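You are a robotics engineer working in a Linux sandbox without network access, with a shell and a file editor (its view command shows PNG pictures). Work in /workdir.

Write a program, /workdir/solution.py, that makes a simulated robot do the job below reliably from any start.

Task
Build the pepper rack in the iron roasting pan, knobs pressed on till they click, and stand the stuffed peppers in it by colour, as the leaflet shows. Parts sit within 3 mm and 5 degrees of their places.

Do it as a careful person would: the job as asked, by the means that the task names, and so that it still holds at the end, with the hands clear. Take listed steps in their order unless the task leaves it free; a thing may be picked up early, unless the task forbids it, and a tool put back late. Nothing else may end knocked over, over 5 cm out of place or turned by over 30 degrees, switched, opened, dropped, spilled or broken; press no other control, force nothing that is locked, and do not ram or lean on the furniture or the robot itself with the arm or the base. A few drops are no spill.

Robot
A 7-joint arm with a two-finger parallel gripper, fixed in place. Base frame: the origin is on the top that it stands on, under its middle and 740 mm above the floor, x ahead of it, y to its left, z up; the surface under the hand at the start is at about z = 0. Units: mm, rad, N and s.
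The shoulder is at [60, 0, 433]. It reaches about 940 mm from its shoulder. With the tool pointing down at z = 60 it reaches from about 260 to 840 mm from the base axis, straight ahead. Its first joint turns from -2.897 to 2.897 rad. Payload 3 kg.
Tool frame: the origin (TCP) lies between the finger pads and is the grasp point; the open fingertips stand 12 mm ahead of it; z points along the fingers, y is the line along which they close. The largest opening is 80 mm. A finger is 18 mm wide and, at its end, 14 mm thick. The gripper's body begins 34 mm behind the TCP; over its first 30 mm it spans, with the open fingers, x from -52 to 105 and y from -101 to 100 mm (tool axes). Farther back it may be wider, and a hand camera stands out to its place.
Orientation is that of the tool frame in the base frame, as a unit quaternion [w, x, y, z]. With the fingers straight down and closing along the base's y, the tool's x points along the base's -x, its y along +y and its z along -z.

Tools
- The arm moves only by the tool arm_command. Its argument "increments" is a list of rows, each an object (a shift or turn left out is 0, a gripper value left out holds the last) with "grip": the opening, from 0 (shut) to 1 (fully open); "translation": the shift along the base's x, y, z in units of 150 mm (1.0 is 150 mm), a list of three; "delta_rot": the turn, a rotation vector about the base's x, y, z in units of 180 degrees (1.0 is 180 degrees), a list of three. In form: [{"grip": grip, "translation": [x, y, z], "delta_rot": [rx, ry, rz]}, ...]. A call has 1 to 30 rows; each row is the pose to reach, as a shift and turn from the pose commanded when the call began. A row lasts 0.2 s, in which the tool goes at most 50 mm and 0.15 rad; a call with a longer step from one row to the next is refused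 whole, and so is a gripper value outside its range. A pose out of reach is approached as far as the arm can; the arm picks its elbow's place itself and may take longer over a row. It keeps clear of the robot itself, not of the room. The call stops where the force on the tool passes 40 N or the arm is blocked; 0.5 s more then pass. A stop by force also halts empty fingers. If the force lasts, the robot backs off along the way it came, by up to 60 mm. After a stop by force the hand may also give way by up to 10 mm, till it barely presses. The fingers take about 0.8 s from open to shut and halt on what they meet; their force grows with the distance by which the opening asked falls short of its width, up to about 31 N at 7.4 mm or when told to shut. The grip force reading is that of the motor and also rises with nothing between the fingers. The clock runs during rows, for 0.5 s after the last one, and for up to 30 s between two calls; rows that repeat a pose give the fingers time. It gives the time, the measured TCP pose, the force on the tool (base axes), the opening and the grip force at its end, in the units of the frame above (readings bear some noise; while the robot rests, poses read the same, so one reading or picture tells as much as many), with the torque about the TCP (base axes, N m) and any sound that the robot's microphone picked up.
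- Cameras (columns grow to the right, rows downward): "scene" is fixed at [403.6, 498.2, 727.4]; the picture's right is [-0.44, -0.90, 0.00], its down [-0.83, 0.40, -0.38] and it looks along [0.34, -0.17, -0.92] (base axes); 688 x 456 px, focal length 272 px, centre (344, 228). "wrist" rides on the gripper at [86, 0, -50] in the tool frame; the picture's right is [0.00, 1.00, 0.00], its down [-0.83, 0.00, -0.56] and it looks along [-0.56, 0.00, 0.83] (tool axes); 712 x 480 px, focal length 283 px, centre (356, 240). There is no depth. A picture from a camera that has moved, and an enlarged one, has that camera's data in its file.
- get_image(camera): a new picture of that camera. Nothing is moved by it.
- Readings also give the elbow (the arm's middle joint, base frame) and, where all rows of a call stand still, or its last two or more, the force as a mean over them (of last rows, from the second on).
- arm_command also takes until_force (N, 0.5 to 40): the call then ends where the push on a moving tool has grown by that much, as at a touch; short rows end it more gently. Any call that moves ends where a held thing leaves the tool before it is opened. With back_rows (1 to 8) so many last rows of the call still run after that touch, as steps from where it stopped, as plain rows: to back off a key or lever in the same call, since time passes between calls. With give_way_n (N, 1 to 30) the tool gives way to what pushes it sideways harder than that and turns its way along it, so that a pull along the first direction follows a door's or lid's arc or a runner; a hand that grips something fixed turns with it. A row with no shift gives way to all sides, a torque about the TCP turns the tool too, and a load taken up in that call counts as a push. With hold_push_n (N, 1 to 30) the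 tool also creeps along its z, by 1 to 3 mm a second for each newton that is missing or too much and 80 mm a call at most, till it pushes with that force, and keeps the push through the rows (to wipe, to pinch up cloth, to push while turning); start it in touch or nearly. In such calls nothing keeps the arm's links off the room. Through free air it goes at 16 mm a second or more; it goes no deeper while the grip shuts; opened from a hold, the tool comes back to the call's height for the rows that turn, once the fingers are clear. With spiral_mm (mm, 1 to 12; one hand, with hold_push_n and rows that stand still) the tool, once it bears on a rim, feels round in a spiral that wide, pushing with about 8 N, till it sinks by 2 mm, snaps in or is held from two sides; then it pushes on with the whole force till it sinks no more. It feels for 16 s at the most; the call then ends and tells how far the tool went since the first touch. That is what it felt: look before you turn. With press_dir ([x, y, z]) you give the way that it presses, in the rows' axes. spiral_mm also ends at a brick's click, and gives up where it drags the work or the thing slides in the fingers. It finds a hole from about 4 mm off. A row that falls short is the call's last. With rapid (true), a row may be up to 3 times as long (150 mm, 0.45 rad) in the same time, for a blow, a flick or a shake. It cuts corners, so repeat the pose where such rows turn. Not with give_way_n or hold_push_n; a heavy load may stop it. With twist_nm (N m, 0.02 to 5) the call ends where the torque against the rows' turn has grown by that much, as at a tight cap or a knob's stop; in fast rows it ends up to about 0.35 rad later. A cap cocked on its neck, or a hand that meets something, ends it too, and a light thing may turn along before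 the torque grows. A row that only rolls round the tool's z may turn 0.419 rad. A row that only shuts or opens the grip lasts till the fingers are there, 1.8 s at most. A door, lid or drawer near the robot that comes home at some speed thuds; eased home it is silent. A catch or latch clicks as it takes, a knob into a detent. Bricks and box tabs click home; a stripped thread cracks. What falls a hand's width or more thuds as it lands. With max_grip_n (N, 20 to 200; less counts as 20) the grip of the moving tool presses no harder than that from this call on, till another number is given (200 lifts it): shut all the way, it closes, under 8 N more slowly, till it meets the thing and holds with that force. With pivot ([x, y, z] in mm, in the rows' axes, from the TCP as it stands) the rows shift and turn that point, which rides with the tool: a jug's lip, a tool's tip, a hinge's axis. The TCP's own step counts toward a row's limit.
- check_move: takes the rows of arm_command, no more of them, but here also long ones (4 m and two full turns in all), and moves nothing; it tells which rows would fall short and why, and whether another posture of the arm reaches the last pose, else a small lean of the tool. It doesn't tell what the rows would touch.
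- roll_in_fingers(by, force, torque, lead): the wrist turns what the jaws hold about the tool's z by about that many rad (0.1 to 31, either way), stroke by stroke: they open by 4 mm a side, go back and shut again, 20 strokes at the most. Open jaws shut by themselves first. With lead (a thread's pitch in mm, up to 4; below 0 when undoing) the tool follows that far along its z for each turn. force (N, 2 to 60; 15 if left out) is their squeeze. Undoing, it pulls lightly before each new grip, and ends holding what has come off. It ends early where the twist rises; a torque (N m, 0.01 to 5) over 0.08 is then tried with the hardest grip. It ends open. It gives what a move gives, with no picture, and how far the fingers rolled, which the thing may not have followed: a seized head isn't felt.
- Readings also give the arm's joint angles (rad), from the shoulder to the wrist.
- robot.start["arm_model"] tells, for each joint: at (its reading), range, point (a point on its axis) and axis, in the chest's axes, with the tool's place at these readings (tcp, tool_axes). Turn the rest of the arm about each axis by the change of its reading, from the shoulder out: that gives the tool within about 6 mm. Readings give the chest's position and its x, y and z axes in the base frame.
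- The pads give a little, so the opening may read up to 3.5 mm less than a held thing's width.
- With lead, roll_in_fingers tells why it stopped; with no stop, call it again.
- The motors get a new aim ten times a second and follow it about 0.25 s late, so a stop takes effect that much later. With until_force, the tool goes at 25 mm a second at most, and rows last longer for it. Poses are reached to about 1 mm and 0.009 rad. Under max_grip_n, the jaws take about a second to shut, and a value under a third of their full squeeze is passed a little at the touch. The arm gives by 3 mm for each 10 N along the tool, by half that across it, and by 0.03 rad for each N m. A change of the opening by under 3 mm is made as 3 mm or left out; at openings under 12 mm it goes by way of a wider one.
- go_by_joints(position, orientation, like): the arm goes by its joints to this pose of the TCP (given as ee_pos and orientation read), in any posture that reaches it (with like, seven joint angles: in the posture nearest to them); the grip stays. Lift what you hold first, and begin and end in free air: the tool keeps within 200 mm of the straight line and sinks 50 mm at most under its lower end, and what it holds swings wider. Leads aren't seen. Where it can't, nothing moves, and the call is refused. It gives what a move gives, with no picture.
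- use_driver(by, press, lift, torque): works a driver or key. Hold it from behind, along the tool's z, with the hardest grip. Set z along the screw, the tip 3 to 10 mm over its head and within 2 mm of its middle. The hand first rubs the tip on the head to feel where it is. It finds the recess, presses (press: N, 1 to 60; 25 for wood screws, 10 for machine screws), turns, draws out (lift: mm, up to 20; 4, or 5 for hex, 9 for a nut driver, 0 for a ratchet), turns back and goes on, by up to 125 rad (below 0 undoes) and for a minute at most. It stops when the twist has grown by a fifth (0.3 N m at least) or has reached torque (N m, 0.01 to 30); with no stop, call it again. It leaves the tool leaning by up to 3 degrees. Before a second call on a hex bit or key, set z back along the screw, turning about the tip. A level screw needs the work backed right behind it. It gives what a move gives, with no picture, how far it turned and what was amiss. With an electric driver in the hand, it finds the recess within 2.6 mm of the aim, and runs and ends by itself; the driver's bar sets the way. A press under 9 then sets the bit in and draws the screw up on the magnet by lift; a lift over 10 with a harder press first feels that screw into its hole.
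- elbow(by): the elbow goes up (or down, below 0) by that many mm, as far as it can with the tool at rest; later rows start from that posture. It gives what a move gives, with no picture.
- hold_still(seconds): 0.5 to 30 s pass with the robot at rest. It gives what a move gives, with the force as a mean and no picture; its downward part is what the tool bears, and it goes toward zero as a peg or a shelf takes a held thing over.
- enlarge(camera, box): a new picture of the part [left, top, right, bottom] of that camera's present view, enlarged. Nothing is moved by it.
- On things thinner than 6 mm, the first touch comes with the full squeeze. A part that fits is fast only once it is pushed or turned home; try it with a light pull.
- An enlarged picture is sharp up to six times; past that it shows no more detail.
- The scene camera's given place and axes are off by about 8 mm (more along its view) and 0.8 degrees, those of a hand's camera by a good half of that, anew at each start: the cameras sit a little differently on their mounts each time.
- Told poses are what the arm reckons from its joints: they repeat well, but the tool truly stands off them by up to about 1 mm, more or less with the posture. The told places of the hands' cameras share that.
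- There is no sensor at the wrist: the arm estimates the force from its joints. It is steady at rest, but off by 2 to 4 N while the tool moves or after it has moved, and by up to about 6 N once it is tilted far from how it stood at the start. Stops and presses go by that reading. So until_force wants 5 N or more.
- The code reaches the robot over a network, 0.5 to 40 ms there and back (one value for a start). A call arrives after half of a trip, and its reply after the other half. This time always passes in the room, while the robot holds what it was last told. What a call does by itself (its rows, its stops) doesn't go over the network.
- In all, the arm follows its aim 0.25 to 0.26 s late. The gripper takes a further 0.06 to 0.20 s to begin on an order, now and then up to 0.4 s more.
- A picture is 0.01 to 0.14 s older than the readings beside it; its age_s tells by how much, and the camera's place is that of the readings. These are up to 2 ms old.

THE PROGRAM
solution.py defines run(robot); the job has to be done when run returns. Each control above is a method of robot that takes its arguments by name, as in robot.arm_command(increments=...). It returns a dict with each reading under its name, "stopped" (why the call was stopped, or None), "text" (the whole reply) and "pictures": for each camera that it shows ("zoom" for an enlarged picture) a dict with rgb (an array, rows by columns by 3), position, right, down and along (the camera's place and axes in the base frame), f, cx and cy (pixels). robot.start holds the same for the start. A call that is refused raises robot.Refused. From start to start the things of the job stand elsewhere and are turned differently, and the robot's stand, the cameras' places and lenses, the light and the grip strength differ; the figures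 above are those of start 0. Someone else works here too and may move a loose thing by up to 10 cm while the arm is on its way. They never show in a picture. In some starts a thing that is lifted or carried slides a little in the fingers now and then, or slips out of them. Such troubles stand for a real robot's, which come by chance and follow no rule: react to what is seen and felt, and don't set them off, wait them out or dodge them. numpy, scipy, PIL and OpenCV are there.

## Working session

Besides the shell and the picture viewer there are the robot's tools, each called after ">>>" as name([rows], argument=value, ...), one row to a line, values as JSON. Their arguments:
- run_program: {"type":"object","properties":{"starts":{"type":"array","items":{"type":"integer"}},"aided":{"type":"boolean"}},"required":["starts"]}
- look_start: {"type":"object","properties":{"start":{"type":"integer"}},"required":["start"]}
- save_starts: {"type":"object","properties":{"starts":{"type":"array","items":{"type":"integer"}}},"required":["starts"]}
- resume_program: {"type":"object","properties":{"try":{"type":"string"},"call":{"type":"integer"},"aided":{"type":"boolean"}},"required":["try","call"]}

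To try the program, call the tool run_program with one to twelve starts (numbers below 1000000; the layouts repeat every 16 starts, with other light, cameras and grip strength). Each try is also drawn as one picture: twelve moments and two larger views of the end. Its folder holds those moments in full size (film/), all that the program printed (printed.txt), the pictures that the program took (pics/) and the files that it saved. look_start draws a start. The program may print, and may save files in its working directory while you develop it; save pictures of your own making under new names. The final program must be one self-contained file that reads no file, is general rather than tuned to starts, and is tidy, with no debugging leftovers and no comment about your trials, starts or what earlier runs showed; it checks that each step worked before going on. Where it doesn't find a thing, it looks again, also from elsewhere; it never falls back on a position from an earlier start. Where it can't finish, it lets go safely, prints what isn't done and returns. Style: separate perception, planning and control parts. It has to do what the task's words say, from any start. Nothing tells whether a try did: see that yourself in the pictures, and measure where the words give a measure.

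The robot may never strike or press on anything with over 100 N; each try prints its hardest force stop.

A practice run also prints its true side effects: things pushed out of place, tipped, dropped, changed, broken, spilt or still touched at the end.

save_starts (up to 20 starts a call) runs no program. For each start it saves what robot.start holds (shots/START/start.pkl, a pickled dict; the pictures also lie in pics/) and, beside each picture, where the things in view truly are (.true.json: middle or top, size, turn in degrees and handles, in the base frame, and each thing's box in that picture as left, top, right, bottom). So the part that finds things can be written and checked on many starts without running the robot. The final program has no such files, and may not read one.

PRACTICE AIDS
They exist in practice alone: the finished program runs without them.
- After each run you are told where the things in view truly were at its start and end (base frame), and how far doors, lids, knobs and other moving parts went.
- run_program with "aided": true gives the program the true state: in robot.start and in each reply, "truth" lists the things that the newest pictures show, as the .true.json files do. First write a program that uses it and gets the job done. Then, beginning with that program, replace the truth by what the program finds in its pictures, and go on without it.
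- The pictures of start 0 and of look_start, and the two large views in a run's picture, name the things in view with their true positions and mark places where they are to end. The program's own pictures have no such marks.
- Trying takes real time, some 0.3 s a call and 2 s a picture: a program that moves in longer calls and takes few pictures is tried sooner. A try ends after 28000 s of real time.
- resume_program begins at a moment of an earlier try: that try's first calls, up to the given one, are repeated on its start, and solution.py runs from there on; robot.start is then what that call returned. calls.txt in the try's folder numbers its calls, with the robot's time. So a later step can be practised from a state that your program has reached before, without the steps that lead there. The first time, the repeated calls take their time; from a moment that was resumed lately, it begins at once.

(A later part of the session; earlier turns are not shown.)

>>> run_program(starts=[168,169,170,171,172,173,174,175,176,177,178,179], aided=true)

```text
start 168: the program ran to its end; ended at 585 s after 479 calls; force stops 0; side effects: none; picture: runs/031_start168/film.png
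truly, at the start (base frame, mm): iron roasting pan middle [555.0, 148.0, 10.0], turned -136.0 degrees; rack leg middle [357.0, 29.0, 38.0], turned -137.0 degrees; rack leg middle [306.0, -19.0, 38.0], turned -137.0 degrees; holed plate middle [383.0, -152.0, 29.0], turned -137.0 degrees; stuffed pepper middle [763.0, 438.0, 40.0], turned -135.0 degrees; stuffed pepper middle [763.0, 358.0, 40.0], turned -135.0 degrees; stuffed pepper middle [684.0, 279.0, 40.0], turned -135.0 degrees; stuffed pepper middle [763.0, 279.0, 40.0], turned -135.0 degrees; stuffed pepper middle [723.0, 398.0, 40.0], turned -135.0 degrees; stuffed pepper middle [644.0, 319.0, 40.0], turned -135.0 degrees; stuffed pepper middle [842.0, 358.0, 40.0], turned -135.0 degrees; stuffed pepper middle [723.0, 319.0, 40.0], turned -135.0 degrees; stuffed pepper middle [684.0, 358.0, 40.0], turned -135.0 degrees; stuffed pepper middle [803.0, 398.0, 40.0], turned -135.0 degrees; stuffed pepper middle [723.0, 240.0, 40.0], turned -135.0 degrees; wooden knob middle [255.0, -67.0, 24.0], turned 43.0 degrees
truly, at the end (base frame, mm): iron roasting pan middle [555.0, 148.0, 10.0], turned -136.0 degrees; holed plate middle [555.0, 148.0, 52.0], turned -136.0 degrees; stuffed pepper middle [640.0, 168.0, 40.0], turned 14.0 degrees; stuffed pepper middle [579.0, 231.0, 40.0], turned -106.0 degrees; stuffed pepper middle [532.0, 64.0, 40.0], turned 149.0 degrees; stuffed pepper middle [471.0, 127.0, 40.0], turned -11.0 degrees; stuffed pepper middle [569.0, 99.0, 40.0], turned 179.0 degrees; stuffed pepper middle [543.0, 197.0, 40.0], turned 179.0 degrees; stuffed pepper middle [507.0, 161.0, 40.0], turned -31.0 degrees; stuffed pepper middle [605.0, 133.0, 40.0], turned 179.0 degrees; stuffed pepper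 middle [592.0, 182.0, 40.0], turned -136.0 degrees; stuffed pepper middle [519.0, 113.0, 40.0], turned 59.0 degrees; stuffed pepper middle [555.0, 148.0, 40.0], turned -121.0 degrees; wooden knob middle [473.0, 68.0, 64.0], turned 73.0 degrees; wooden knob middle [638.0, 226.0, 64.0], turned 106.0 degrees; rack leaflet middle [805.0, 21.0, 133.0], turned -129.0 degrees
cpu 57 calls 480 [478] The rack is built and the peppers stand in it.

start 169: the program ran to its end; ended at 578 s after 477 calls; force stops 0; side effects: none; picture: runs/031_start169/film.png
truly, at the start (base frame, mm): iron roasting pan middle [543.0, 134.0, 10.0], turned -141.0 degrees; rack leg middle [350.0, 44.0, 38.0], turned -135.0 degrees; rack leg middle [301.0, -6.0, 38.0], turned -135.0 degrees; holed plate middle [381.0, -137.0, 29.0], turned -135.0 degrees; stuffed pepper middle [763.0, 438.0, 40.0], turned -135.0 degrees; stuffed pepper middle [763.0, 358.0, 40.0], turned -135.0 degrees; stuffed pepper middle [684.0, 279.0, 40.0], turned -135.0 degrees; stuffed pepper middle [763.0, 279.0, 40.0], turned -135.0 degrees; stuffed pepper middle [723.0, 398.0, 40.0], turned -135.0 degrees; stuffed pepper middle [644.0, 319.0, 40.0], turned -135.0 degrees; stuffed pepper middle [842.0, 358.0, 40.0], turned -135.0 degrees; stuffed pepper middle [723.0, 319.0, 40.0], turned -135.0 degrees; stuffed pepper middle [684.0, 358.0, 40.0], turned -135.0 degrees; stuffed pepper middle [803.0, 398.0, 40.0], turned -135.0 degrees; stuffed pepper middle [723.0, 240.0, 40.0], turned -135.0 degrees; wooden knob middle [263.0, -76.0, 24.0], turned -24.0 degrees
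truly, at the end (base frame, mm): iron roasting pan middle [543.0, 134.0, 10.0], turned -141.0 degrees; holed plate middle [542.0, 133.0, 52.0], turned -140.0 degrees; stuffed pepper middle [629.0, 147.0, 40.0], turned -6.0 degrees; stuffed pepper middle [513.0, 51.0, 40.0], turned 145.0 degrees; stuffed pepper middle [455.0, 120.0, 40.0], turned -35.0 degrees; stuffed pepper middle [573.0, 215.0, 40.0], turned 160.0 degrees; stuffed pepper middle [590.0, 115.0, 40.0], turned 175.0 degrees; stuffed pepper middle [533.0, 183.0, 40.0], turned 175.0 degrees; stuffed pepper middle [495.0, 153.0, 40.0], turned 144.0 degrees; stuffed pepper middle [551.0, 84.0, 40.0], turned 174.0 degrees; stuffed pepper middle [581.0, 166.0, 40.0], turned -111.0 degrees; stuffed pepper middle [504.0, 102.0, 40.0], turned 54.0 degrees; stuffed pepper middle [543.0, 134.0, 40.0], turned -126.0 degrees; wooden knob middle [630.0, 206.0, 64.0], turned 16.0 degrees; wooden knob middle [455.0, 61.0, 64.0], turned -173.0 degrees; rack leaflet middle [799.0, 33.0, 133.0], turned -135.0 degrees
cpu 58 calls 478 [476] The rack is built and the peppers stand in it.

start 170: the program ran to its end; ended at 576 s after 480 calls; force stops 0; side effects: none; picture: runs/031_start170/film.png
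truly, at the start (base frame, mm): iron roasting pan middle [492.0, -109.0, 10.0], turned -46.0 degrees; rack leg middle [611.0, -273.0, 38.0], turned -46.0 degrees; rack leg middle [659.0, -323.0, 38.0], turned -46.0 degrees; holed plate middle [791.0, -243.0, 29.0], turned -46.0 degrees; stuffed pepper middle [199.0, 127.0, 40.0], turned -45.0 degrees; stuffed pepper middle [278.0, 127.0, 40.0], turned -45.0 degrees; stuffed pepper middle [357.0, 47.0, 40.0], turned -45.0 degrees; stuffed pepper middle [357.0, 127.0, 40.0], turned -45.0 degrees; stuffed pepper middle [238.0, 87.0, 40.0], turned -45.0 degrees; stuffed pepper middle [317.0, 8.0, 40.0], turned -45.0 degrees; stuffed pepper middle [278.0, 206.0, 40.0], turned -45.0 degrees; stuffed pepper middle [317.0, 87.0, 40.0], turned -45.0 degrees; stuffed pepper middle [278.0, 47.0, 40.0], turned -45.0 degrees; stuffed pepper middle [238.0, 166.0, 40.0], turned -45.0 degrees; stuffed pepper middle [397.0, 87.0, 40.0], turned -45.0 degrees; wooden knob middle [705.0, -407.0, 24.0], turned -170.0 degrees
truly, at the end (base frame, mm): iron roasting pan middle [492.0, -109.0, 10.0], turned -46.0 degrees; holed plate middle [492.0, -110.0, 52.0], turned -46.0 degrees; stuffed pepper middle [408.0, -86.0, 40.0], turned -31.0 degrees; stuffed pepper middle [574.0, -133.0, 40.0], turned -46.0 degrees; stuffed pepper middle [512.0, -194.0, 40.0], turned -16.0 degrees; stuffed pepper middle [472.0, -25.0, 40.0], turned -31.0 degrees; stuffed pepper middle [506.0, -61.0, 40.0], turned -1.0 degrees; stuffed pepper middle [541.0, -97.0, 40.0], turned -16.0 degrees; stuffed pepper middle [477.0, -158.0, 40.0], turned -46.0 degrees; stuffed pepper middle [443.0, -122.0, 40.0], turned -1.0 degrees; stuffed pepper middle [458.0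, -74.0, 40.0], turned -61.0 degrees; stuffed pepper middle [491.0, -110.0, 40.0], turned -61.0 degrees; stuffed pepper middle [524.0, -146.0, 40.0], turned -61.0 degrees; wooden knob middle [571.0, -192.0, 64.0], turned -156.0 degrees; wooden knob middle [413.0, -27.0, 64.0], turned 53.0 degrees; rack leaflet middle [720.0, 119.0, 133.0], turned -44.0 degrees
cpu 58 calls 481 [479] The rack is built and the peppers stand in it.

start 171: the program ran to its end; ended at 606 s after 517 calls; force stops 0; side effects: none; picture: runs/031_start171/film.png
truly, at the start (base frame, mm): iron roasting pan middle [304.0, 201.0, 10.0], turned -166.0 degrees; rack leg middle [236.0, -25.0, 38.0], turned -90.0 degrees; rack leg middle [236.0, -95.0, 38.0], turned -90.0 degrees; holed plate middle [386.0, -130.0, 29.0], turned -90.0 degrees; stuffed pepper middle [230.0, 549.0, 40.0], turned -90.0 degrees; stuffed pepper middle [286.0, 493.0, 40.0], turned -90.0 degrees; stuffed pepper middle [286.0, 381.0, 40.0], turned -90.0 degrees; stuffed pepper middle [342.0, 437.0, 40.0], turned -90.0 degrees; stuffed pepper middle [230.0, 493.0, 40.0], turned -90.0 degrees; stuffed pepper middle [230.0, 381.0, 40.0], turned -90.0 degrees; stuffed pepper middle [342.0, 549.0, 40.0], turned -90.0 degrees; stuffed pepper middle [286.0, 437.0, 40.0], turned -90.0 degrees; stuffed pepper middle [230.0, 437.0, 40.0], turned -90.0 degrees; stuffed pepper middle [286.0, 549.0, 40.0], turned -90.0 degrees; stuffed pepper middle [342.0, 381.0, 40.0], turned -90.0 degrees; wooden knob middle [236.0, -165.0, 24.0], turned 90.0 degrees
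truly, at the end (base frame, mm): iron roasting pan middle [304.0, 201.0, 10.0], turned -166.0 degrees; holed plate middle [304.0, 201.0, 52.0], turned 14.0 degrees; stuffed pepper middle [365.0, 262.0, 40.0], turned -61.0 degrees; stuffed pepper middle [388.0, 176.0, 40.0], turned 134.0 degrees; stuffed pepper middle [219.0, 226.0, 40.0], turned -76.0 degrees; stuffed pepper middle [241.0, 140.0, 40.0], turned -102.0 degrees; stuffed pepper middle [269.0, 239.0, 40.0], turned -46.0 degrees; stuffed pepper middle [316.0, 251.0, 40.0], turned -31.0 degrees; stuffed pepper middle [338.0, 165.0, 40.0], turned -46.0 degrees; stuffed pepper middle [290.0, 153.0, 40.0], turned -35.0 degrees; stuffed pepper middle [353.0, 214.0, 40.0], turned -91.0 degrees; stuffed pepper middle [304.0, 202.0, 40.0], turned -91.0 degrees; stuffed pepper middle [256.0, 189.0, 40.0], turned -91.0 degrees; wooden knob middle [414.0, 229.0, 64.0], turned 164.0 degrees; wooden knob middle [193.0, 174.0, 64.0], turned -47.0 degrees; rack leaflet middle [591.0, 182.0, 133.0], turned -92.0 degrees
cpu 59 calls 518 [516] The rack is built and the peppers stand in it.

start 172: the program ran to its end; ended at 564 s after 484 calls; force stops 0; side effects: none; picture: runs/031_start172/film.png
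truly, at the start (base frame, mm): iron roasting pan middle [336.0, -136.0, 10.0], turned -132.0 degrees; rack leg middle [114.0, -220.0, 38.0], turned -135.0 degrees; rack leg middle [64.0, -269.0, 38.0], turned -135.0 degrees; holed plate middle [146.0, -400.0, 29.0], turned -135.0 degrees; stuffed pepper middle [516.0, 190.0, 40.0], turned -135.0 degrees; stuffed pepper middle [516.0, 111.0, 40.0], turned -135.0 degrees; stuffed pepper middle [436.0, 32.0, 40.0], turned -135.0 degrees; stuffed pepper middle [515.0, 32.0, 40.0], turned -135.0 degrees; stuffed pepper middle [476.0, 151.0, 40.0], turned -135.0 degrees; stuffed pepper middle [397.0, 71.0, 40.0], turned -135.0 degrees; stuffed pepper middle [595.0, 111.0, 40.0], turned -135.0 degrees; stuffed pepper middle [476.0, 71.0, 40.0], turned -135.0 degrees; stuffed pepper middle [436.0, 111.0, 40.0], turned -135.0 degrees; stuffed pepper middle [555.0, 151.0, 40.0], turned -135.0 degrees; stuffed pepper middle [476.0, -8.0, 40.0], turned -135.0 degrees; wooden knob middle [44.0, -323.0, 24.0], turned 47.0 degrees
truly, at the end (base frame, mm): iron roasting pan middle [336.0, -136.0, 10.0], turned -132.0 degrees; rack leg middle [261.0, -222.0, 35.0], turned -132.0 degrees; holed plate middle [336.0, -136.0, 52.0], turned -131.0 degrees; stuffed pepper middle [320.0, -221.0, 40.0], turned 154.0 degrees; stuffed pepper middle [253.0, -163.0, 40.0], turned 169.0 degrees; stuffed pepper middle [420.0, -109.0, 40.0], turned -176.0 degrees; stuffed pepper middle [353.0, -51.0, 40.0], turned -162.0 degrees; stuffed pepper middle [352.0, -184.0, 40.0], turned -177.0 degrees; stuffed pepper middle [288.0, -126.0, 40.0], turned -177.0 degrees; stuffed pepper middle [321.0, -89.0, 40.0], turned -176.0 degrees; stuffed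 pepper middle [387.0, -146.0, 40.0], turned -176.0 degrees; stuffed pepper middle [370.0, -97.0, 40.0], turned -133.0 degrees; stuffed pepper middle [303.0, -173.0, 40.0], turned -180.0 degrees; stuffed pepper middle [337.0, -136.0, 40.0], turned -132.0 degrees; wooden knob middle [261.0, -222.0, 64.0], turned 111.0 degrees; wooden knob middle [412.0, -51.0, 64.0], turned 107.0 degrees
cpu 58 calls 485 [483] The rack is built and the peppers stand in it.

start 173: the program ran to its end; ended at 616 s after 502 calls; force stops 0; side effects: none; picture: runs/031_start173/film.png
truly, at the start (base frame, mm): iron roasting pan middle [534.0, 135.0, 10.0], turned -131.0 degrees; rack leg middle [361.0, 28.0, 38.0], turned -135.0 degrees; rack leg middle [312.0, -22.0, 38.0], turned -135.0 degrees; holed plate middle [393.0, -153.0, 29.0], turned -135.0 degrees; stuffed pepper middle [763.0, 438.0, 40.0], turned -135.0 degrees; stuffed pepper middle [763.0, 358.0, 40.0], turned -135.0 degrees; stuffed pepper middle [684.0, 279.0, 40.0], turned -135.0 degrees; stuffed pepper middle [763.0, 279.0, 40.0], turned -135.0 degrees; stuffed pepper middle [723.0, 398.0, 40.0], turned -135.0 degrees; stuffed pepper middle [644.0, 319.0, 40.0], turned -135.0 degrees; stuffed pepper middle [842.0, 358.0, 40.0], turned -135.0 degrees; stuffed pepper middle [723.0, 319.0, 40.0], turned -135.0 degrees; stuffed pepper middle [684.0, 358.0, 40.0], turned -135.0 degrees; stuffed pepper middle [803.0, 398.0, 40.0], turned -135.0 degrees; stuffed pepper middle [723.0, 240.0, 40.0], turned -135.0 degrees; wooden knob middle [291.0, -68.0, 24.0], turned -179.0 degrees
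truly, at the end (base frame, mm): iron roasting pan middle [534.0, 135.0, 10.0], turned -131.0 degrees; holed plate middle [534.0, 134.0, 52.0], turned -131.0 degrees; stuffed pepper middle [617.0, 162.0, 40.0], turned 4.0 degrees; stuffed pepper middle [520.0, 49.0, 40.0], turned 150.0 degrees; stuffed pepper middle [551.0, 220.0, 40.0], turned 154.0 degrees; stuffed pepper middle [452.0, 105.0, 40.0], turned 174.0 degrees; stuffed pepper middle [585.0, 124.0, 40.0], turned -176.0 degrees; stuffed pepper middle [551.0, 86.0, 40.0], turned -176.0 degrees; stuffed pepper middle [486.0, 143.0, 40.0], turned -26.0 degrees; stuffed pepper middle [518.0, 182.0, 40.0], turned -176.0 degrees; stuffed pepper middle [502.0, 97.0, 40.0], turned -128.0 degrees; stuffed pepper middle [535.0, 135.0, 40.0], turned 64.0 degrees; stuffed pepper middle [567.0, 173.0, 40.0], turned -116.0 degrees; wooden knob middle [609.0, 221.0, 64.0], turned 125.0 degrees; wooden knob middle [459.0, 48.0, 64.0], turned 132.0 degrees; rack leaflet middle [789.0, -20.0, 133.0], turned -130.0 degrees
cpu 61 calls 503 [501] The rack is built and the peppers stand in it.

start 174: the program ran to its end; ended at 576 s after 494 calls; force stops 0; side effects: none; picture: runs/031_start174/film.png
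truly, at the start (base frame, mm): iron roasting pan middle [281.0, -91.0, 10.0], turned -130.0 degrees; rack leg middle [114.0, -220.0, 38.0], turned -135.0 degrees; rack leg middle [64.0, -269.0, 38.0], turned -135.0 degrees; holed plate middle [146.0, -400.0, 29.0], turned -135.0 degrees; stuffed pepper middle [516.0, 190.0, 40.0], turned -135.0 degrees; stuffed pepper middle [516.0, 111.0, 40.0], turned -135.0 degrees; stuffed pepper middle [436.0, 32.0, 40.0], turned -135.0 degrees; stuffed pepper middle [515.0, 32.0, 40.0], turned -135.0 degrees; stuffed pepper middle [476.0, 151.0, 40.0], turned -135.0 degrees; stuffed pepper middle [397.0, 71.0, 40.0], turned -135.0 degrees; stuffed pepper middle [595.0, 111.0, 40.0], turned -135.0 degrees; stuffed pepper middle [476.0, 71.0, 40.0], turned -135.0 degrees; stuffed pepper middle [436.0, 111.0, 40.0], turned -135.0 degrees; stuffed pepper middle [555.0, 150.0, 40.0], turned -135.0 degrees; stuffed pepper middle [476.0, -8.0, 40.0], turned -135.0 degrees; wooden knob middle [15.0, -319.0, 24.0], turned 45.0 degrees
truly, at the end (base frame, mm): iron roasting pan middle [281.0, -91.0, 10.0], turned -130.0 degrees; rack leg middle [207.0, -178.0, 35.0], turned -130.0 degrees; holed plate middle [281.0, -91.0, 52.0], turned -130.0 degrees; stuffed pepper middle [363.0, -62.0, 40.0], turned 146.0 degrees; stuffed pepper middle [266.0, -176.0, 40.0], turned 170.0 degrees; stuffed pepper middle [296.0, -5.0, 40.0], turned -175.0 degrees; stuffed pepper middle [199.0, -119.0, 40.0], turned -175.0 degrees; stuffed pepper middle [330.0, -101.0, 40.0], turned -161.0 degrees; stuffed pepper middle [299.0, -138.0, 40.0], turned -160.0 degrees; stuffed pepper middle [265.0, -43.0, 40.0], turned 170.0 degrees; stuffed pepper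 middle [231.0, -81.0, 40.0], turned -161.0 degrees; stuffed pepper middle [313.0, -53.0, 40.0], turned -130.0 degrees; stuffed pepper middle [249.0, -130.0, 40.0], turned -176.0 degrees; stuffed pepper middle [282.0, -91.0, 40.0], turned -130.0 degrees; wooden knob middle [355.0, -4.0, 64.0], turned 155.0 degrees; wooden knob middle [207.0, -178.0, 64.0], turned -141.0 degrees
cpu 56 calls 495 [493] The rack is built and the peppers stand in it.

start 175: the program ran to its end; ended at 555 s after 489 calls; force stops 0; side effects: none; picture: runs/031_start175/film.png
truly, at the start (base frame, mm): iron roasting pan middle [264.0, 178.0, 10.0], turned -89.0 degrees; rack leg middle [215.0, -27.0, 38.0], turned -89.0 degrees; rack leg middle [216.0, -97.0, 38.0], turned -89.0 degrees; holed plate middle [366.0, -129.0, 29.0], turned -89.0 degrees; stuffed pepper middle [230.0, 549.0, 40.0], turned -90.0 degrees; stuffed pepper middle [286.0, 493.0, 40.0], turned -90.0 degrees; stuffed pepper middle [286.0, 381.0, 40.0], turned -90.0 degrees; stuffed pepper middle [342.0, 437.0, 40.0], turned -90.0 degrees; stuffed pepper middle [230.0, 493.0, 40.0], turned -90.0 degrees; stuffed pepper middle [230.0, 381.0, 40.0], turned -90.0 degrees; stuffed pepper middle [342.0, 549.0, 40.0], turned -90.0 degrees; stuffed pepper middle [286.0, 437.0, 40.0], turned -90.0 degrees; stuffed pepper middle [230.0, 437.0, 40.0], turned -90.0 degrees; stuffed pepper middle [286.0, 549.0, 40.0], turned -90.0 degrees; stuffed pepper middle [342.0, 381.0, 40.0], turned -90.0 degrees; wooden knob middle [245.0, -170.0, 24.0], turned 1.0 degrees
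truly, at the end (base frame, mm): iron roasting pan middle [264.0, 178.0, 10.0], turned -89.0 degrees; rack leg middle [263.0, 293.0, 35.0], turned -89.0 degrees; holed plate middle [264.0, 178.0, 52.0], turned -89.0 degrees; stuffed pepper middle [220.0, 103.0, 40.0], turned -165.0 degrees; stuffed pepper middle [306.0, 254.0, 40.0], turned -150.0 degrees; stuffed pepper middle [219.0, 252.0, 40.0], turned -149.0 degrees; stuffed pepper middle [309.0, 103.0, 40.0], turned -149.0 degrees; stuffed pepper middle [219.0, 203.0, 40.0], turned -134.0 degrees; stuffed pepper middle [308.0, 204.0, 40.0], turned -119.0 degrees; stuffed pepper middle [220.0, 153.0, 40.0], turned -149.0 degrees; stuffed pepper middle [308.0, 154.0, 40.0], turned -119.0 degrees; stuffed pepper middle [264.0, 228.0, 40.0], turned -90.0 degrees; stuffed pepper middle [264.0, 179.0, 40.0], turned -89.0 degrees; stuffed pepper middle [265.0, 129.0, 40.0], turned -105.0 degrees; wooden knob middle [266.0, 64.0, 64.0], turned 62.0 degrees; wooden knob middle [263.0, 293.0, 64.0], turned -74.0 degrees
cpu 56 calls 490 [488] The rack is built and the peppers stand in it.

start 176: the program ran to its end; ended at 577 s after 475 calls; force stops 0; side effects: none; picture: runs/031_start176/film.png
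truly, at the start (base frame, mm): iron roasting pan middle [543.0, 153.0, 10.0], turned -136.0 degrees; rack leg middle [361.0, 28.0, 38.0], turned -135.0 degrees; rack leg middle [312.0, -22.0, 38.0], turned -135.0 degrees; holed plate middle [393.0, -153.0, 29.0], turned -135.0 degrees; stuffed pepper middle [763.0, 438.0, 40.0], turned -135.0 degrees; stuffed pepper middle [763.0, 359.0, 40.0], turned -135.0 degrees; stuffed pepper middle [684.0, 279.0, 40.0], turned -135.0 degrees; stuffed pepper middle [763.0, 279.0, 40.0], turned -135.0 degrees; stuffed pepper middle [723.0, 398.0, 40.0], turned -135.0 degrees; stuffed pepper middle [644.0, 319.0, 40.0], turned -135.0 degrees; stuffed pepper middle [842.0, 359.0, 40.0], turned -135.0 degrees; stuffed pepper middle [723.0, 319.0, 40.0], turned -135.0 degrees; stuffed pepper middle [684.0, 359.0, 40.0], turned -135.0 degrees; stuffed pepper middle [803.0, 398.0, 40.0], turned -135.0 degrees; stuffed pepper middle [723.0, 240.0, 40.0], turned -135.0 degrees; wooden knob middle [275.0, -76.0, 24.0], turned -110.0 degrees
truly, at the end (base frame, mm): iron roasting pan middle [543.0, 153.0, 10.0], turned -136.0 degrees; holed plate middle [543.0, 153.0, 52.0], turned -136.0 degrees; stuffed pepper middle [628.0, 172.0, 40.0], turned 14.0 degrees; stuffed pepper middle [566.0, 236.0, 40.0], turned -106.0 degrees; stuffed pepper middle [459.0, 133.0, 40.0], turned 149.0 degrees; stuffed pepper middle [519.0, 69.0, 40.0], turned 164.0 degrees; stuffed pepper middle [531.0, 200.0, 40.0], turned 179.0 degrees; stuffed pepper middle [592.0, 138.0, 40.0], turned 179.0 degrees; stuffed pepper middle [494.0, 168.0, 40.0], turned 149.0 degrees; stuffed pepper middle [555.0, 104.0, 40.0], turned -1.0 degrees; stuffed pepper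 middle [579.0, 187.0, 40.0], turned -136.0 degrees; stuffed pepper middle [507.0, 118.0, 40.0], turned 55.0 degrees; stuffed pepper middle [544.0, 153.0, 40.0], turned -121.0 degrees; wooden knob middle [461.0, 74.0, 64.0], turned -81.0 degrees; wooden knob middle [625.0, 232.0, 64.0], turned -106.0 degrees; rack leaflet middle [788.0, -7.0, 133.0], turned -125.0 degrees
cpu 57 calls 476 [474] The rack is built and the peppers stand in it.

start 177: the program ran to its end; ended at 621 s after 541 calls; force stops 0; side effects: none; picture: runs/031_start177/film.png
truly, at the start (base frame, mm): iron roasting pan middle [278.0, -95.0, 10.0], turned -137.0 degrees; rack leg middle [114.0, -220.0, 38.0], turned -135.0 degrees; rack leg middle [64.0, -269.0, 38.0], turned -135.0 degrees; holed plate middle [146.0, -400.0, 29.0], turned -135.0 degrees; stuffed pepper middle [515.0, 190.0, 40.0], turned -135.0 degrees; stuffed pepper middle [515.0, 111.0, 40.0], turned -135.0 degrees; stuffed pepper middle [436.0, 32.0, 40.0], turned -135.0 degrees; stuffed pepper middle [515.0, 32.0, 40.0], turned -135.0 degrees; stuffed pepper middle [476.0, 151.0, 40.0], turned -135.0 degrees; stuffed pepper middle [397.0, 71.0, 40.0], turned -135.0 degrees; stuffed pepper middle [595.0, 111.0, 40.0], turned -135.0 degrees; stuffed pepper middle [476.0, 71.0, 40.0], turned -135.0 degrees; stuffed pepper middle [436.0, 111.0, 40.0], turned -135.0 degrees; stuffed pepper middle [555.0, 151.0, 40.0], turned -135.0 degrees; stuffed pepper middle [476.0, -8.0, 40.0], turned -135.0 degrees; wooden knob middle [28.0, -337.0, 24.0], turned 25.0 degrees
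truly, at the end (base frame, mm): iron roasting pan middle [278.0, -95.0, 10.0], turned -137.0 degrees; rack leg middle [195.0, -173.0, 35.0], turned -137.0 degrees; holed plate middle [279.0, -96.0, 52.0], turned -137.0 degrees; stuffed pepper middle [365.0, -77.0, 40.0], turned 148.0 degrees; stuffed pepper middle [194.0, -115.0, 40.0], turned 163.0 degrees; stuffed pepper middle [253.0, -179.0, 40.0], turned 170.0 degrees; stuffed pepper middle [304.0, -12.0, 40.0], turned 178.0 degrees; stuffed pepper middle [328.0, -110.0, 40.0], turned 178.0 degrees; stuffed pepper middle [291.0, -145.0, 40.0], turned -167.0 degrees; stuffed pepper middle [267.0, -46.0, 40.0], turned 163.0 degrees; stuffed pepper middle [232.0, -81.0, 40.0], turned -171.0 degrees; stuffed pepper middle [315.0, -61.0, 40.0], turned -137.0 degrees; stuffed pepper middle [242.0, -129.0, 40.0], turned -167.0 degrees; stuffed pepper middle [279.0, -96.0, 40.0], turned -137.0 degrees; wooden knob middle [362.0, -17.0, 64.0], turned 114.0 degrees; wooden knob middle [195.0, -173.0, 64.0], turned -148.0 degrees
cpu 63 calls 542 [63] Setback: a move ended early: stopped in row 4: the held thing lef|[540] The rack is built and the peppers stand in it.

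start 178: the program ran to its end; ended at 709 s after 581 calls; force stops 0; side effects: none; picture: runs/031_start178/film.png
truly, at the start (base frame, mm): iron roasting pan middle [396.0, 0.0, 10.0], turned -141.0 degrees; rack leg middle [217.0, -113.0, 38.0], turned -138.0 degrees; rack leg middle [165.0, -160.0, 38.0], turned -138.0 degrees; holed plate middle [239.0, -295.0, 29.0], turned -138.0 degrees; stuffed pepper middle [622.0, 296.0, 40.0], turned -135.0 degrees; stuffed pepper middle [622.0, 217.0, 40.0], turned -135.0 degrees; stuffed pepper middle [542.0, 138.0, 40.0], turned -135.0 degrees; stuffed pepper middle [622.0, 138.0, 40.0], turned -135.0 degrees; stuffed pepper middle [582.0, 257.0, 40.0], turned -135.0 degrees; stuffed pepper middle [503.0, 177.0, 40.0], turned -135.0 degrees; stuffed pepper middle [701.0, 217.0, 40.0], turned -135.0 degrees; stuffed pepper middle [582.0, 177.0, 40.0], turned -135.0 degrees; stuffed pepper middle [542.0, 217.0, 40.0], turned -135.0 degrees; stuffed pepper middle [661.0, 257.0, 40.0], turned -135.0 degrees; stuffed pepper middle [582.0, 98.0, 40.0], turned -135.0 degrees; wooden knob middle [105.0, -225.0, 24.0], turned -76.0 degrees
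truly, at the end (base frame, mm): iron roasting pan middle [396.0, 0.0, 10.0], turned -141.0 degrees; rack leg middle [308.0, -72.0, 35.0], turned -141.0 degrees; holed plate middle [396.0, 0.0, 52.0], turned -141.0 degrees; stuffed pepper middle [310.0, -13.0, 40.0], turned 144.0 degrees; stuffed pepper middle [483.0, 13.0, 40.0], turned 159.0 degrees; stuffed pepper middle [427.0, 81.0, 40.0], turned 164.0 degrees; stuffed pepper middle [366.0, -80.0, 40.0], turned 165.0 degrees; stuffed pepper middle [405.0, -51.0, 40.0], turned 174.0 degrees; stuffed pepper middle [444.0, -19.0, 40.0], turned 170.0 degrees; stuffed pepper middle [349.0, 19.0, 40.0], turned 159.0 degrees; stuffed pepper middle [388.0, 50.0, 40.0], turned -171.0 degrees; stuffed pepper middle [434.0, 33.0, 40.0], turned -138.0 degrees; stuffed pepper middle [396.0, 0.0, 40.0], turned -141.0 degrees; stuffed pepper middle [357.0, -31.0, 40.0], turned -142.0 degrees; wooden knob middle [308.0, -72.0, 64.0], turned 36.0 degrees; wooden knob middle [485.0, 72.0, 64.0], turned -88.0 degrees
cpu 91 calls 582 [218] Setback: the knob is not where it was.|[580] The rack is built and the peppers stand in it.

start 179: the program ran to its end; ended at 587 s after 503 calls; force stops 0; side effects: none; picture: runs/031_start179/film.png
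truly, at the start (base frame, mm): iron roasting pan middle [373.0, -78.0, 10.0], turned 135.0 degrees; rack leg middle [136.0, -172.0, 38.0], turned -135.0 degrees; rack leg middle [86.0, -222.0, 38.0], turned -135.0 degrees; holed plate middle [167.0, -353.0, 29.0], turned -135.0 degrees; stuffed pepper middle [551.0, 225.0, 40.0], turned -135.0 degrees; stuffed pepper middle [551.0, 146.0, 40.0], turned -135.0 degrees; stuffed pepper middle [472.0, 67.0, 40.0], turned -135.0 degrees; stuffed pepper middle [551.0, 67.0, 40.0], turned -135.0 degrees; stuffed pepper middle [511.0, 186.0, 40.0], turned -135.0 degrees; stuffed pepper middle [432.0, 107.0, 40.0], turned -135.0 degrees; stuffed pepper middle [630.0, 146.0, 40.0], turned -135.0 degrees; stuffed pepper middle [511.0, 107.0, 40.0], turned -135.0 degrees; stuffed pepper middle [472.0, 146.0, 40.0], turned -135.0 degrees; stuffed pepper middle [590.0, 186.0, 40.0], turned -135.0 degrees; stuffed pepper middle [511.0, 27.0, 40.0], turned -135.0 degrees; wooden knob middle [37.0, -271.0, 24.0], turned 45.0 degrees
truly, at the end (base frame, mm): iron roasting pan middle [373.0, -78.0, 10.0], turned 135.0 degrees; holed plate middle [372.0, -78.0, 52.0], turned -46.0 degrees; stuffed pepper middle [289.0, -55.0, 40.0], turned -121.0 degrees; stuffed pepper middle [353.0, 7.0, 40.0], turned -105.0 degrees; stuffed pepper middle [457.0, -100.0, 40.0], turned -105.0 degrees; stuffed pepper middle [393.0, -161.0, 40.0], turned -105.0 degrees; stuffed pepper middle [422.0, -65.0, 40.0], turned -93.0 degrees; stuffed pepper middle [387.0, -30.0, 40.0], turned -91.0 degrees; stuffed pepper middle [324.0, -90.0, 40.0], turned -106.0 degrees; stuffed pepper middle [358.0, -127.0, 40.0], turned 89.0 degrees; stuffed pepper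 middle [374.0, -78.0, 40.0], turned -151.0 degrees; stuffed pepper middle [409.0, -114.0, 40.0], turned -151.0 degrees; stuffed pepper middle [339.0, -42.0, 40.0], turned -151.0 degrees; wooden knob middle [293.0, 4.0, 64.0], turned 89.0 degrees; wooden knob middle [453.0, -159.0, 64.0], turned 134.0 degrees; rack leaflet middle [495.0, -315.0, 133.0], turned -134.0 degrees
cpu 59 calls 504 [502] The rack is built and the peppers stand in it.
```

```bash
cd /workdir && ls && cat mk.sh && awk 'length>120' src/*.py | head; wc -l src/*.py; OMP_NUM_THREADS=1 python dev/p2.py 031 2>&1 | cut -c1-200 | head -40
```

```text
__pycache__
dev
m0.png
m1.png
m2.png
m3.png
mk.sh
mont.py
pics
runs
shots
solution.py
src
src_v1
src_v2
src_v3
src_v4
src_v5
src_v6
start0
#!/bin/bash
cd /workdir; cat src/*.py "$@" > solution.py; python -m py_compile solution.py && wc -l solution.py
    25 src/00_head.py
   146 src/10_geometry.py
   482 src/20_things.py
   374 src/30_perception.py
   323 src/40_planning.py
   222 src/50_control.py
   477 src/60_job.py
  2049 total
start168 first [-0.2  0.5] plate [0. 0.] belief [-0.2  0.5] peppers [-0.1  0.8] rot 0.1 scatter [0.4 0.5] max 1.6
start169 first [ 0.6 -0. ] plate [1.4 0.1] belief [ 0.6 -0. ] peppers [ 0.7 -0.1] rot -0.1 scatter [0.6 0.7] max 2.2
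start170 first [ 0.  -0.8] plate [ 0.7 -0.7] belief [ 0.  -0.8] peppers [ 0.1 -0.8] rot -0.4 scatter [0.6 0.6] max 3.0
start171 first [ 0.8 -0.2] plate [0. 0.] belief [ 0.8 -0.2] peppers [ 0.3 -0.6] rot 0.4 scatter [0.7 0.6] max 2.3
start172 first [-0.3  0.1] plate [0. 0.] belief [-0.3  0.1] peppers [-0.6  0.5] rot 0.0 scatter [0.6 0.7] max 1.8
start173 first [0.6 0.3] plate [0.8 0.7] belief [0.5 0.3] peppers [0.  1.2] rot 0.0 scatter [0.6 0.6] max 2.4
start174 first [ 0.1 -0.9] plate [-0.  0.] belief [ 0.1 -0.9] peppers [-0.3  0. ] rot 0.0 scatter [0.6 0.5] max 1.3
start175 first [-0.2 -0.1] plate [0. 0.] belief [-0.2 -0.1] peppers [-0.4 -0.2] rot 0.1 scatter [0.5 0.5] max 1.3
start176 first [ 0.6 -0.6] plate [-0.  0.] belief [ 0.6 -0.6] peppers [0.2 0.4] rot -0.3 scatter [0.6 0.6] max 2.1
start177 first [-0.3 -0.9] plate [-0.   1.4] belief [-0.4 -1. ] peppers [-0.4  1.1] rot -0.2 scatter [0.5 0.7] max 2.5
start178 first [-0.3 -0.1] plate [0. 0.] belief [-0.3 -0.1] peppers [-0.3  0. ] rot 0.3 scatter [0.4 0.8] max 2.0
start179 first [-0.5 -0.4] plate [-0.7 -0.7] belief [-0.7 -0.5] peppers [-0.1  0.3] rot -0.4 scatter [0.7 0.6] max 1.8
lean | vs pan | vs plate | seen | tool at seat (heading frame)
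-5 5 53 [ 0.48  0.17  0.54  0.39 -0.06  0.06  0.06  0.08  0.06] sd [0.79 0.85 0.8  0.73 0.63 0.61 0.46 0.37 0.22]
-15 -5 28 [ 0.33  0.15  0.33  0.2  -0.04 -0.36  0.15 -0.02  0.49] sd [0.74 0.58 0.64 0.59 0.65 0.54 0.5  0.29 2.15]
-28 -15 24 [ 0.4  -0.08  0.34  0.26  0.06 -0.2   0.11 -0.05  0.1 ] sd [0.77 0.48 0.8  0.57 0.58 0.47 0.43 0.35 0.25]
-50 -28 27 [ 0.44  0.08  0.2   0.21  0.14 -0.3   0.08 -0.08  0.18] sd [0.89 0.6  0.78 0.59 0.7  0.46 0.52 0.44 0.26]
[[1.   0.77 0.75 0.55]
 [0.77 1.   0.61 0.58]
 [0.75 0.61 1.   0.56]
 [0.55 0.58 0.56 1.  ]]
[[1.   0.72 0.72 0.42]
 [0.72 1.   0.65 0.5 ]
 [0.72 0.65 1.   0.54]
 [0.42 0.5  0.54 1.  ]]
```

```bash
cd /workdir && cat dev/chk.py | head -80; OMP_NUM_THREADS=1 python dev/chk.py 031 2>&1 | cut -c1-200 | head -40
```

```text
exec(open('/workdir/dev/lib.py').read())
def final(run):
    log=L(run); last={}
    T=[r['truth'] for n,k,r in log[-14:] if r.get('truth')]
    pan=next(tv(t) for ts in T[::-1] for t in ts if 'roasting' in t['name']); P=level(*pan[:2],0,np.radians(pan[3]))
    out={}
    for ts in T:
        for t in ts:
            p=tv(t); q=transform(inverse(P),p[:3])
            for name,seats,z in (('stuffed pepper',ALL_HOLES,40),('wooden knob',[(-114,0),(114,0)],64),('rack leg',[(-114,0),(114,0)],35),('holed plate',[(0,0)],51.5)):
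                if t['name']==name:
                    s=min(seats,key=lambda s:norm(q[:2]-s)); out[name,s]=(norm(q[:2]-s),q[2]-z,p[4])
    s=''
    for name in ('holed plate','wooden knob','stuffed pepper'):
        a=np.array([v for (n,_),v in out.items() if n==name]); s+=f' | {name[-6:]} n{len(a)} xy {a[:,0].max():.1f} z {a[:,1].min():.1f}..{a[:,1].max():.1f} tilt {a[:,2].max():.0f}' if len(a) else ' | none'
    return run+s
if __name__=='__main__':
    for run in sorted(os.path.basename(p) for p in glob.glob(f'/workdir/runs/{sys.argv[1]}_*')):
        print(final(run)); slides(run,2.5)
031_start168 |  plate n1 xy 0.0 z 0.5..0.5 tilt 0 | n knob n2 xy 1.6 z 0.0..0.0 tilt 0 | pepper n11 xy 1.6 z 0.0..0.0 tilt 0
  031_start168 stuffed pepper calls 228 236 237 240 first [ 1.  -0.6  3.3  0.   0.   0. ] last [ 0.8 -0.6 12.1  0.   0.   0. ]
031_start169 |  plate n1 xy 1.4 z 0.5..0.5 tilt 0 | n knob n2 xy 1.6 z 0.0..0.0 tilt 0 | pepper n11 xy 2.3 z 0.0..0.0 tilt 0
  031_start169 stuffed pepper calls 229 240 241 241 first [-0.5 -1.2 11.9  0.   0.  -0.3] last [-0.5 -1.2 11.9  0.   0.  -0.3]
031_start170 |  plate n1 xy 1.0 z 0.5..0.5 tilt 0 | n knob n2 xy 1.0 z 0.0..0.0 tilt 0 | pepper n11 xy 2.9 z 0.0..0.0 tilt 0
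  031_start170 stuffed pepper calls 227 237 238 238 first [ 0.6  0.4 12.2  0.   0.   0. ] last [ 0.6  0.4 12.2  0.   0.   0. ]
031_start171 |  plate n1 xy 0.0 z 0.5..0.5 tilt 0 | n knob n2 xy 0.7 z 0.0..0.0 tilt 0 | pepper n11 xy 2.0 z 0.0..0.0 tilt 0
  031_start171 holed plate calls 153 157 160 163 first [ 0.2 -0.1 -4.   0.4  0.  -0.3] last [-0.3 -0.1 -2.8 -0.1  0.  -0.3]
  031_start171 wooden knob calls 219 223 225 232 first [ 0.   0.4 -0.6  0.   3.   0. ] last [-0.2  0.3 -0.9  0.   1.   0. ]
  031_start171 stuffed pepper calls 273 282 283 285 first [ 0.7  0.2  3.5  0.  -1.   0. ] last [-0.7  0.3 12.   0.  -1.   0. ]
031_start172 |  plate n1 xy 0.0 z 0.5..0.5 tilt 0 | n knob n2 xy 1.8 z 0.0..0.0 tilt 0 | pepper n11 xy 1.9 z 0.0..0.0 tilt 0
  031_start172 stuffed pepper calls 240 249 250 250 first [-1.2 -0.2 12.1  0.   0.   0. ] last [-1.2 -0.2 12.1  0.   0.   0. ]
031_start173 |  plate n1 xy 1.0 z 0.5..0.5 tilt 0 | n knob n2 xy 1.0 z 0.0..0.0 tilt 0 | pepper n11 xy 2.6 z 0.0..0.0 tilt 0
  031_start173 rack leg calls 54 58 62 74 first [3.2 0.4 0.5 0.1 6.  0. ] last [-0.5  0.2  0.2 -0.3  1.   0. ]
  031_start173 rack leg calls 95 104 105 105 first [ 0.1  0.1 -0.1  0.1  3.   0. ] last [ 0.1  0.1 -0.1  0.1  3.   0. ]
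  031_start173 stuffed pepper calls 242 252 253 255 first [-0.   0.8  3.1  0.   0.   0. ] last [-0.8 -0.5 11.5  0.   0.   0. ]
031_start174 |  plate n1 xy 0.0 z 0.5..0.5 tilt 0 | n knob n2 xy 0.8 z 0.0..0.0 tilt 0 | pepper n11 xy 1.7 z 0.0..0.0 tilt 0
  031_start174 stuffed pepper calls 252 262 263 264 first [-0.7 -1.1  3.9  0.   0.   0. ] last [-1.3 -0.5 11.6  0.   0.   0. ]
031_start175 |  plate n1 xy 0.0 z 0.5..0.5 tilt 0 | n knob n2 xy 1.4 z 0.0..0.0 tilt 0 | pepper n11 xy 1.5 z 0.0..0.0 tilt 0
  031_start175 stuffed pepper calls 240 248 249 252 first [-0.2  0.9  3.9  0.   0.   0. ] last [-0.8 -0.2 12.   0.   0.   0. ]
031_start176 |  plate n1 xy 0.0 z 0.5..0.5 tilt 0 | n knob n2 xy 0.2 z 0.0..0.0 tilt 0 | pepper n11 xy 2.1 z 0.0..0.0 tilt 0
  031_start176 holed plate calls 120 121 122 129 first [-0.2  0.1 -3.7  0.1  0.   0. ] last [-0.8 -0.4 -2.6  0.1  0.   0. ]
  031_start176 stuffed pepper calls 220 226 227 230 first [ 0.  -0.6  3.1  0.   0.   0. ] last [-0.4  0.4 12.   0.   0.   0. ]
031_start177 |  plate n1 xy 1.4 z 0.5..0.5 tilt 0 | n knob n2 xy 0.7 z 0.0..0.0 tilt 0 | pepper n11 xy 2.6 z 0.0..0.0 tilt 0
  031_start177 rack leg calls 110 112 114 125 first [ 0.1  0.9 -2.5 -2.9  0.  -0.3] last [-1.2  2.2 -3.  -3.3 -1.  -0.3]
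  031_start177 stuffed pepper calls 295 301 302 305 first [-0.3 -1.7  3.6  0.  -1.   0. ] last [ 0.  -0.4 11.9  0.  -1.   0. ]
031_start178 |  plate n1 xy 0.0 z 0.5..0.5 tilt 0 | n knob n2 xy 0.6 z 0.0..0.0 tilt 0 | pepper n11 xy 1.8 z 0.0..0.0 tilt 0
  031_start178 stuffed pepper calls 333 342 343 345 first [-1.9  0.8  3.3  0.   0.   0. ] last [-0.7  0.9 12.2  0.   0.   0. ]
  031_start178 stuffed pepper calls 512 512 513 521 first [-0.4 -0.2 -9.5  0.   1.  -0.7] last [ -1.2  -0.3 -11.6   0.    1.   -0.9]
031_start179 |  plate n1 xy 1.0 z 0.5..0.5 tilt 0 | n knob n2 xy 1.5 z 0.0..0.0 tilt 0 | pepper n11 xy 2.2 z 0.0..0.0 tilt 0
  031_start179 rack leg calls 65 70 74 87 first [ 2.  -0.6 -0.1 -0.4  5.   0. ] last [-0.8 -0.9 -2.5  0.4  1.  -0.2]
  031_start179 stuffed pepper calls 258 269 270 270 first [-0.8  0.4 12.   0.   0.  -0.2] last [-0.8  0.4 12.   0.   0.  -0.2]
```

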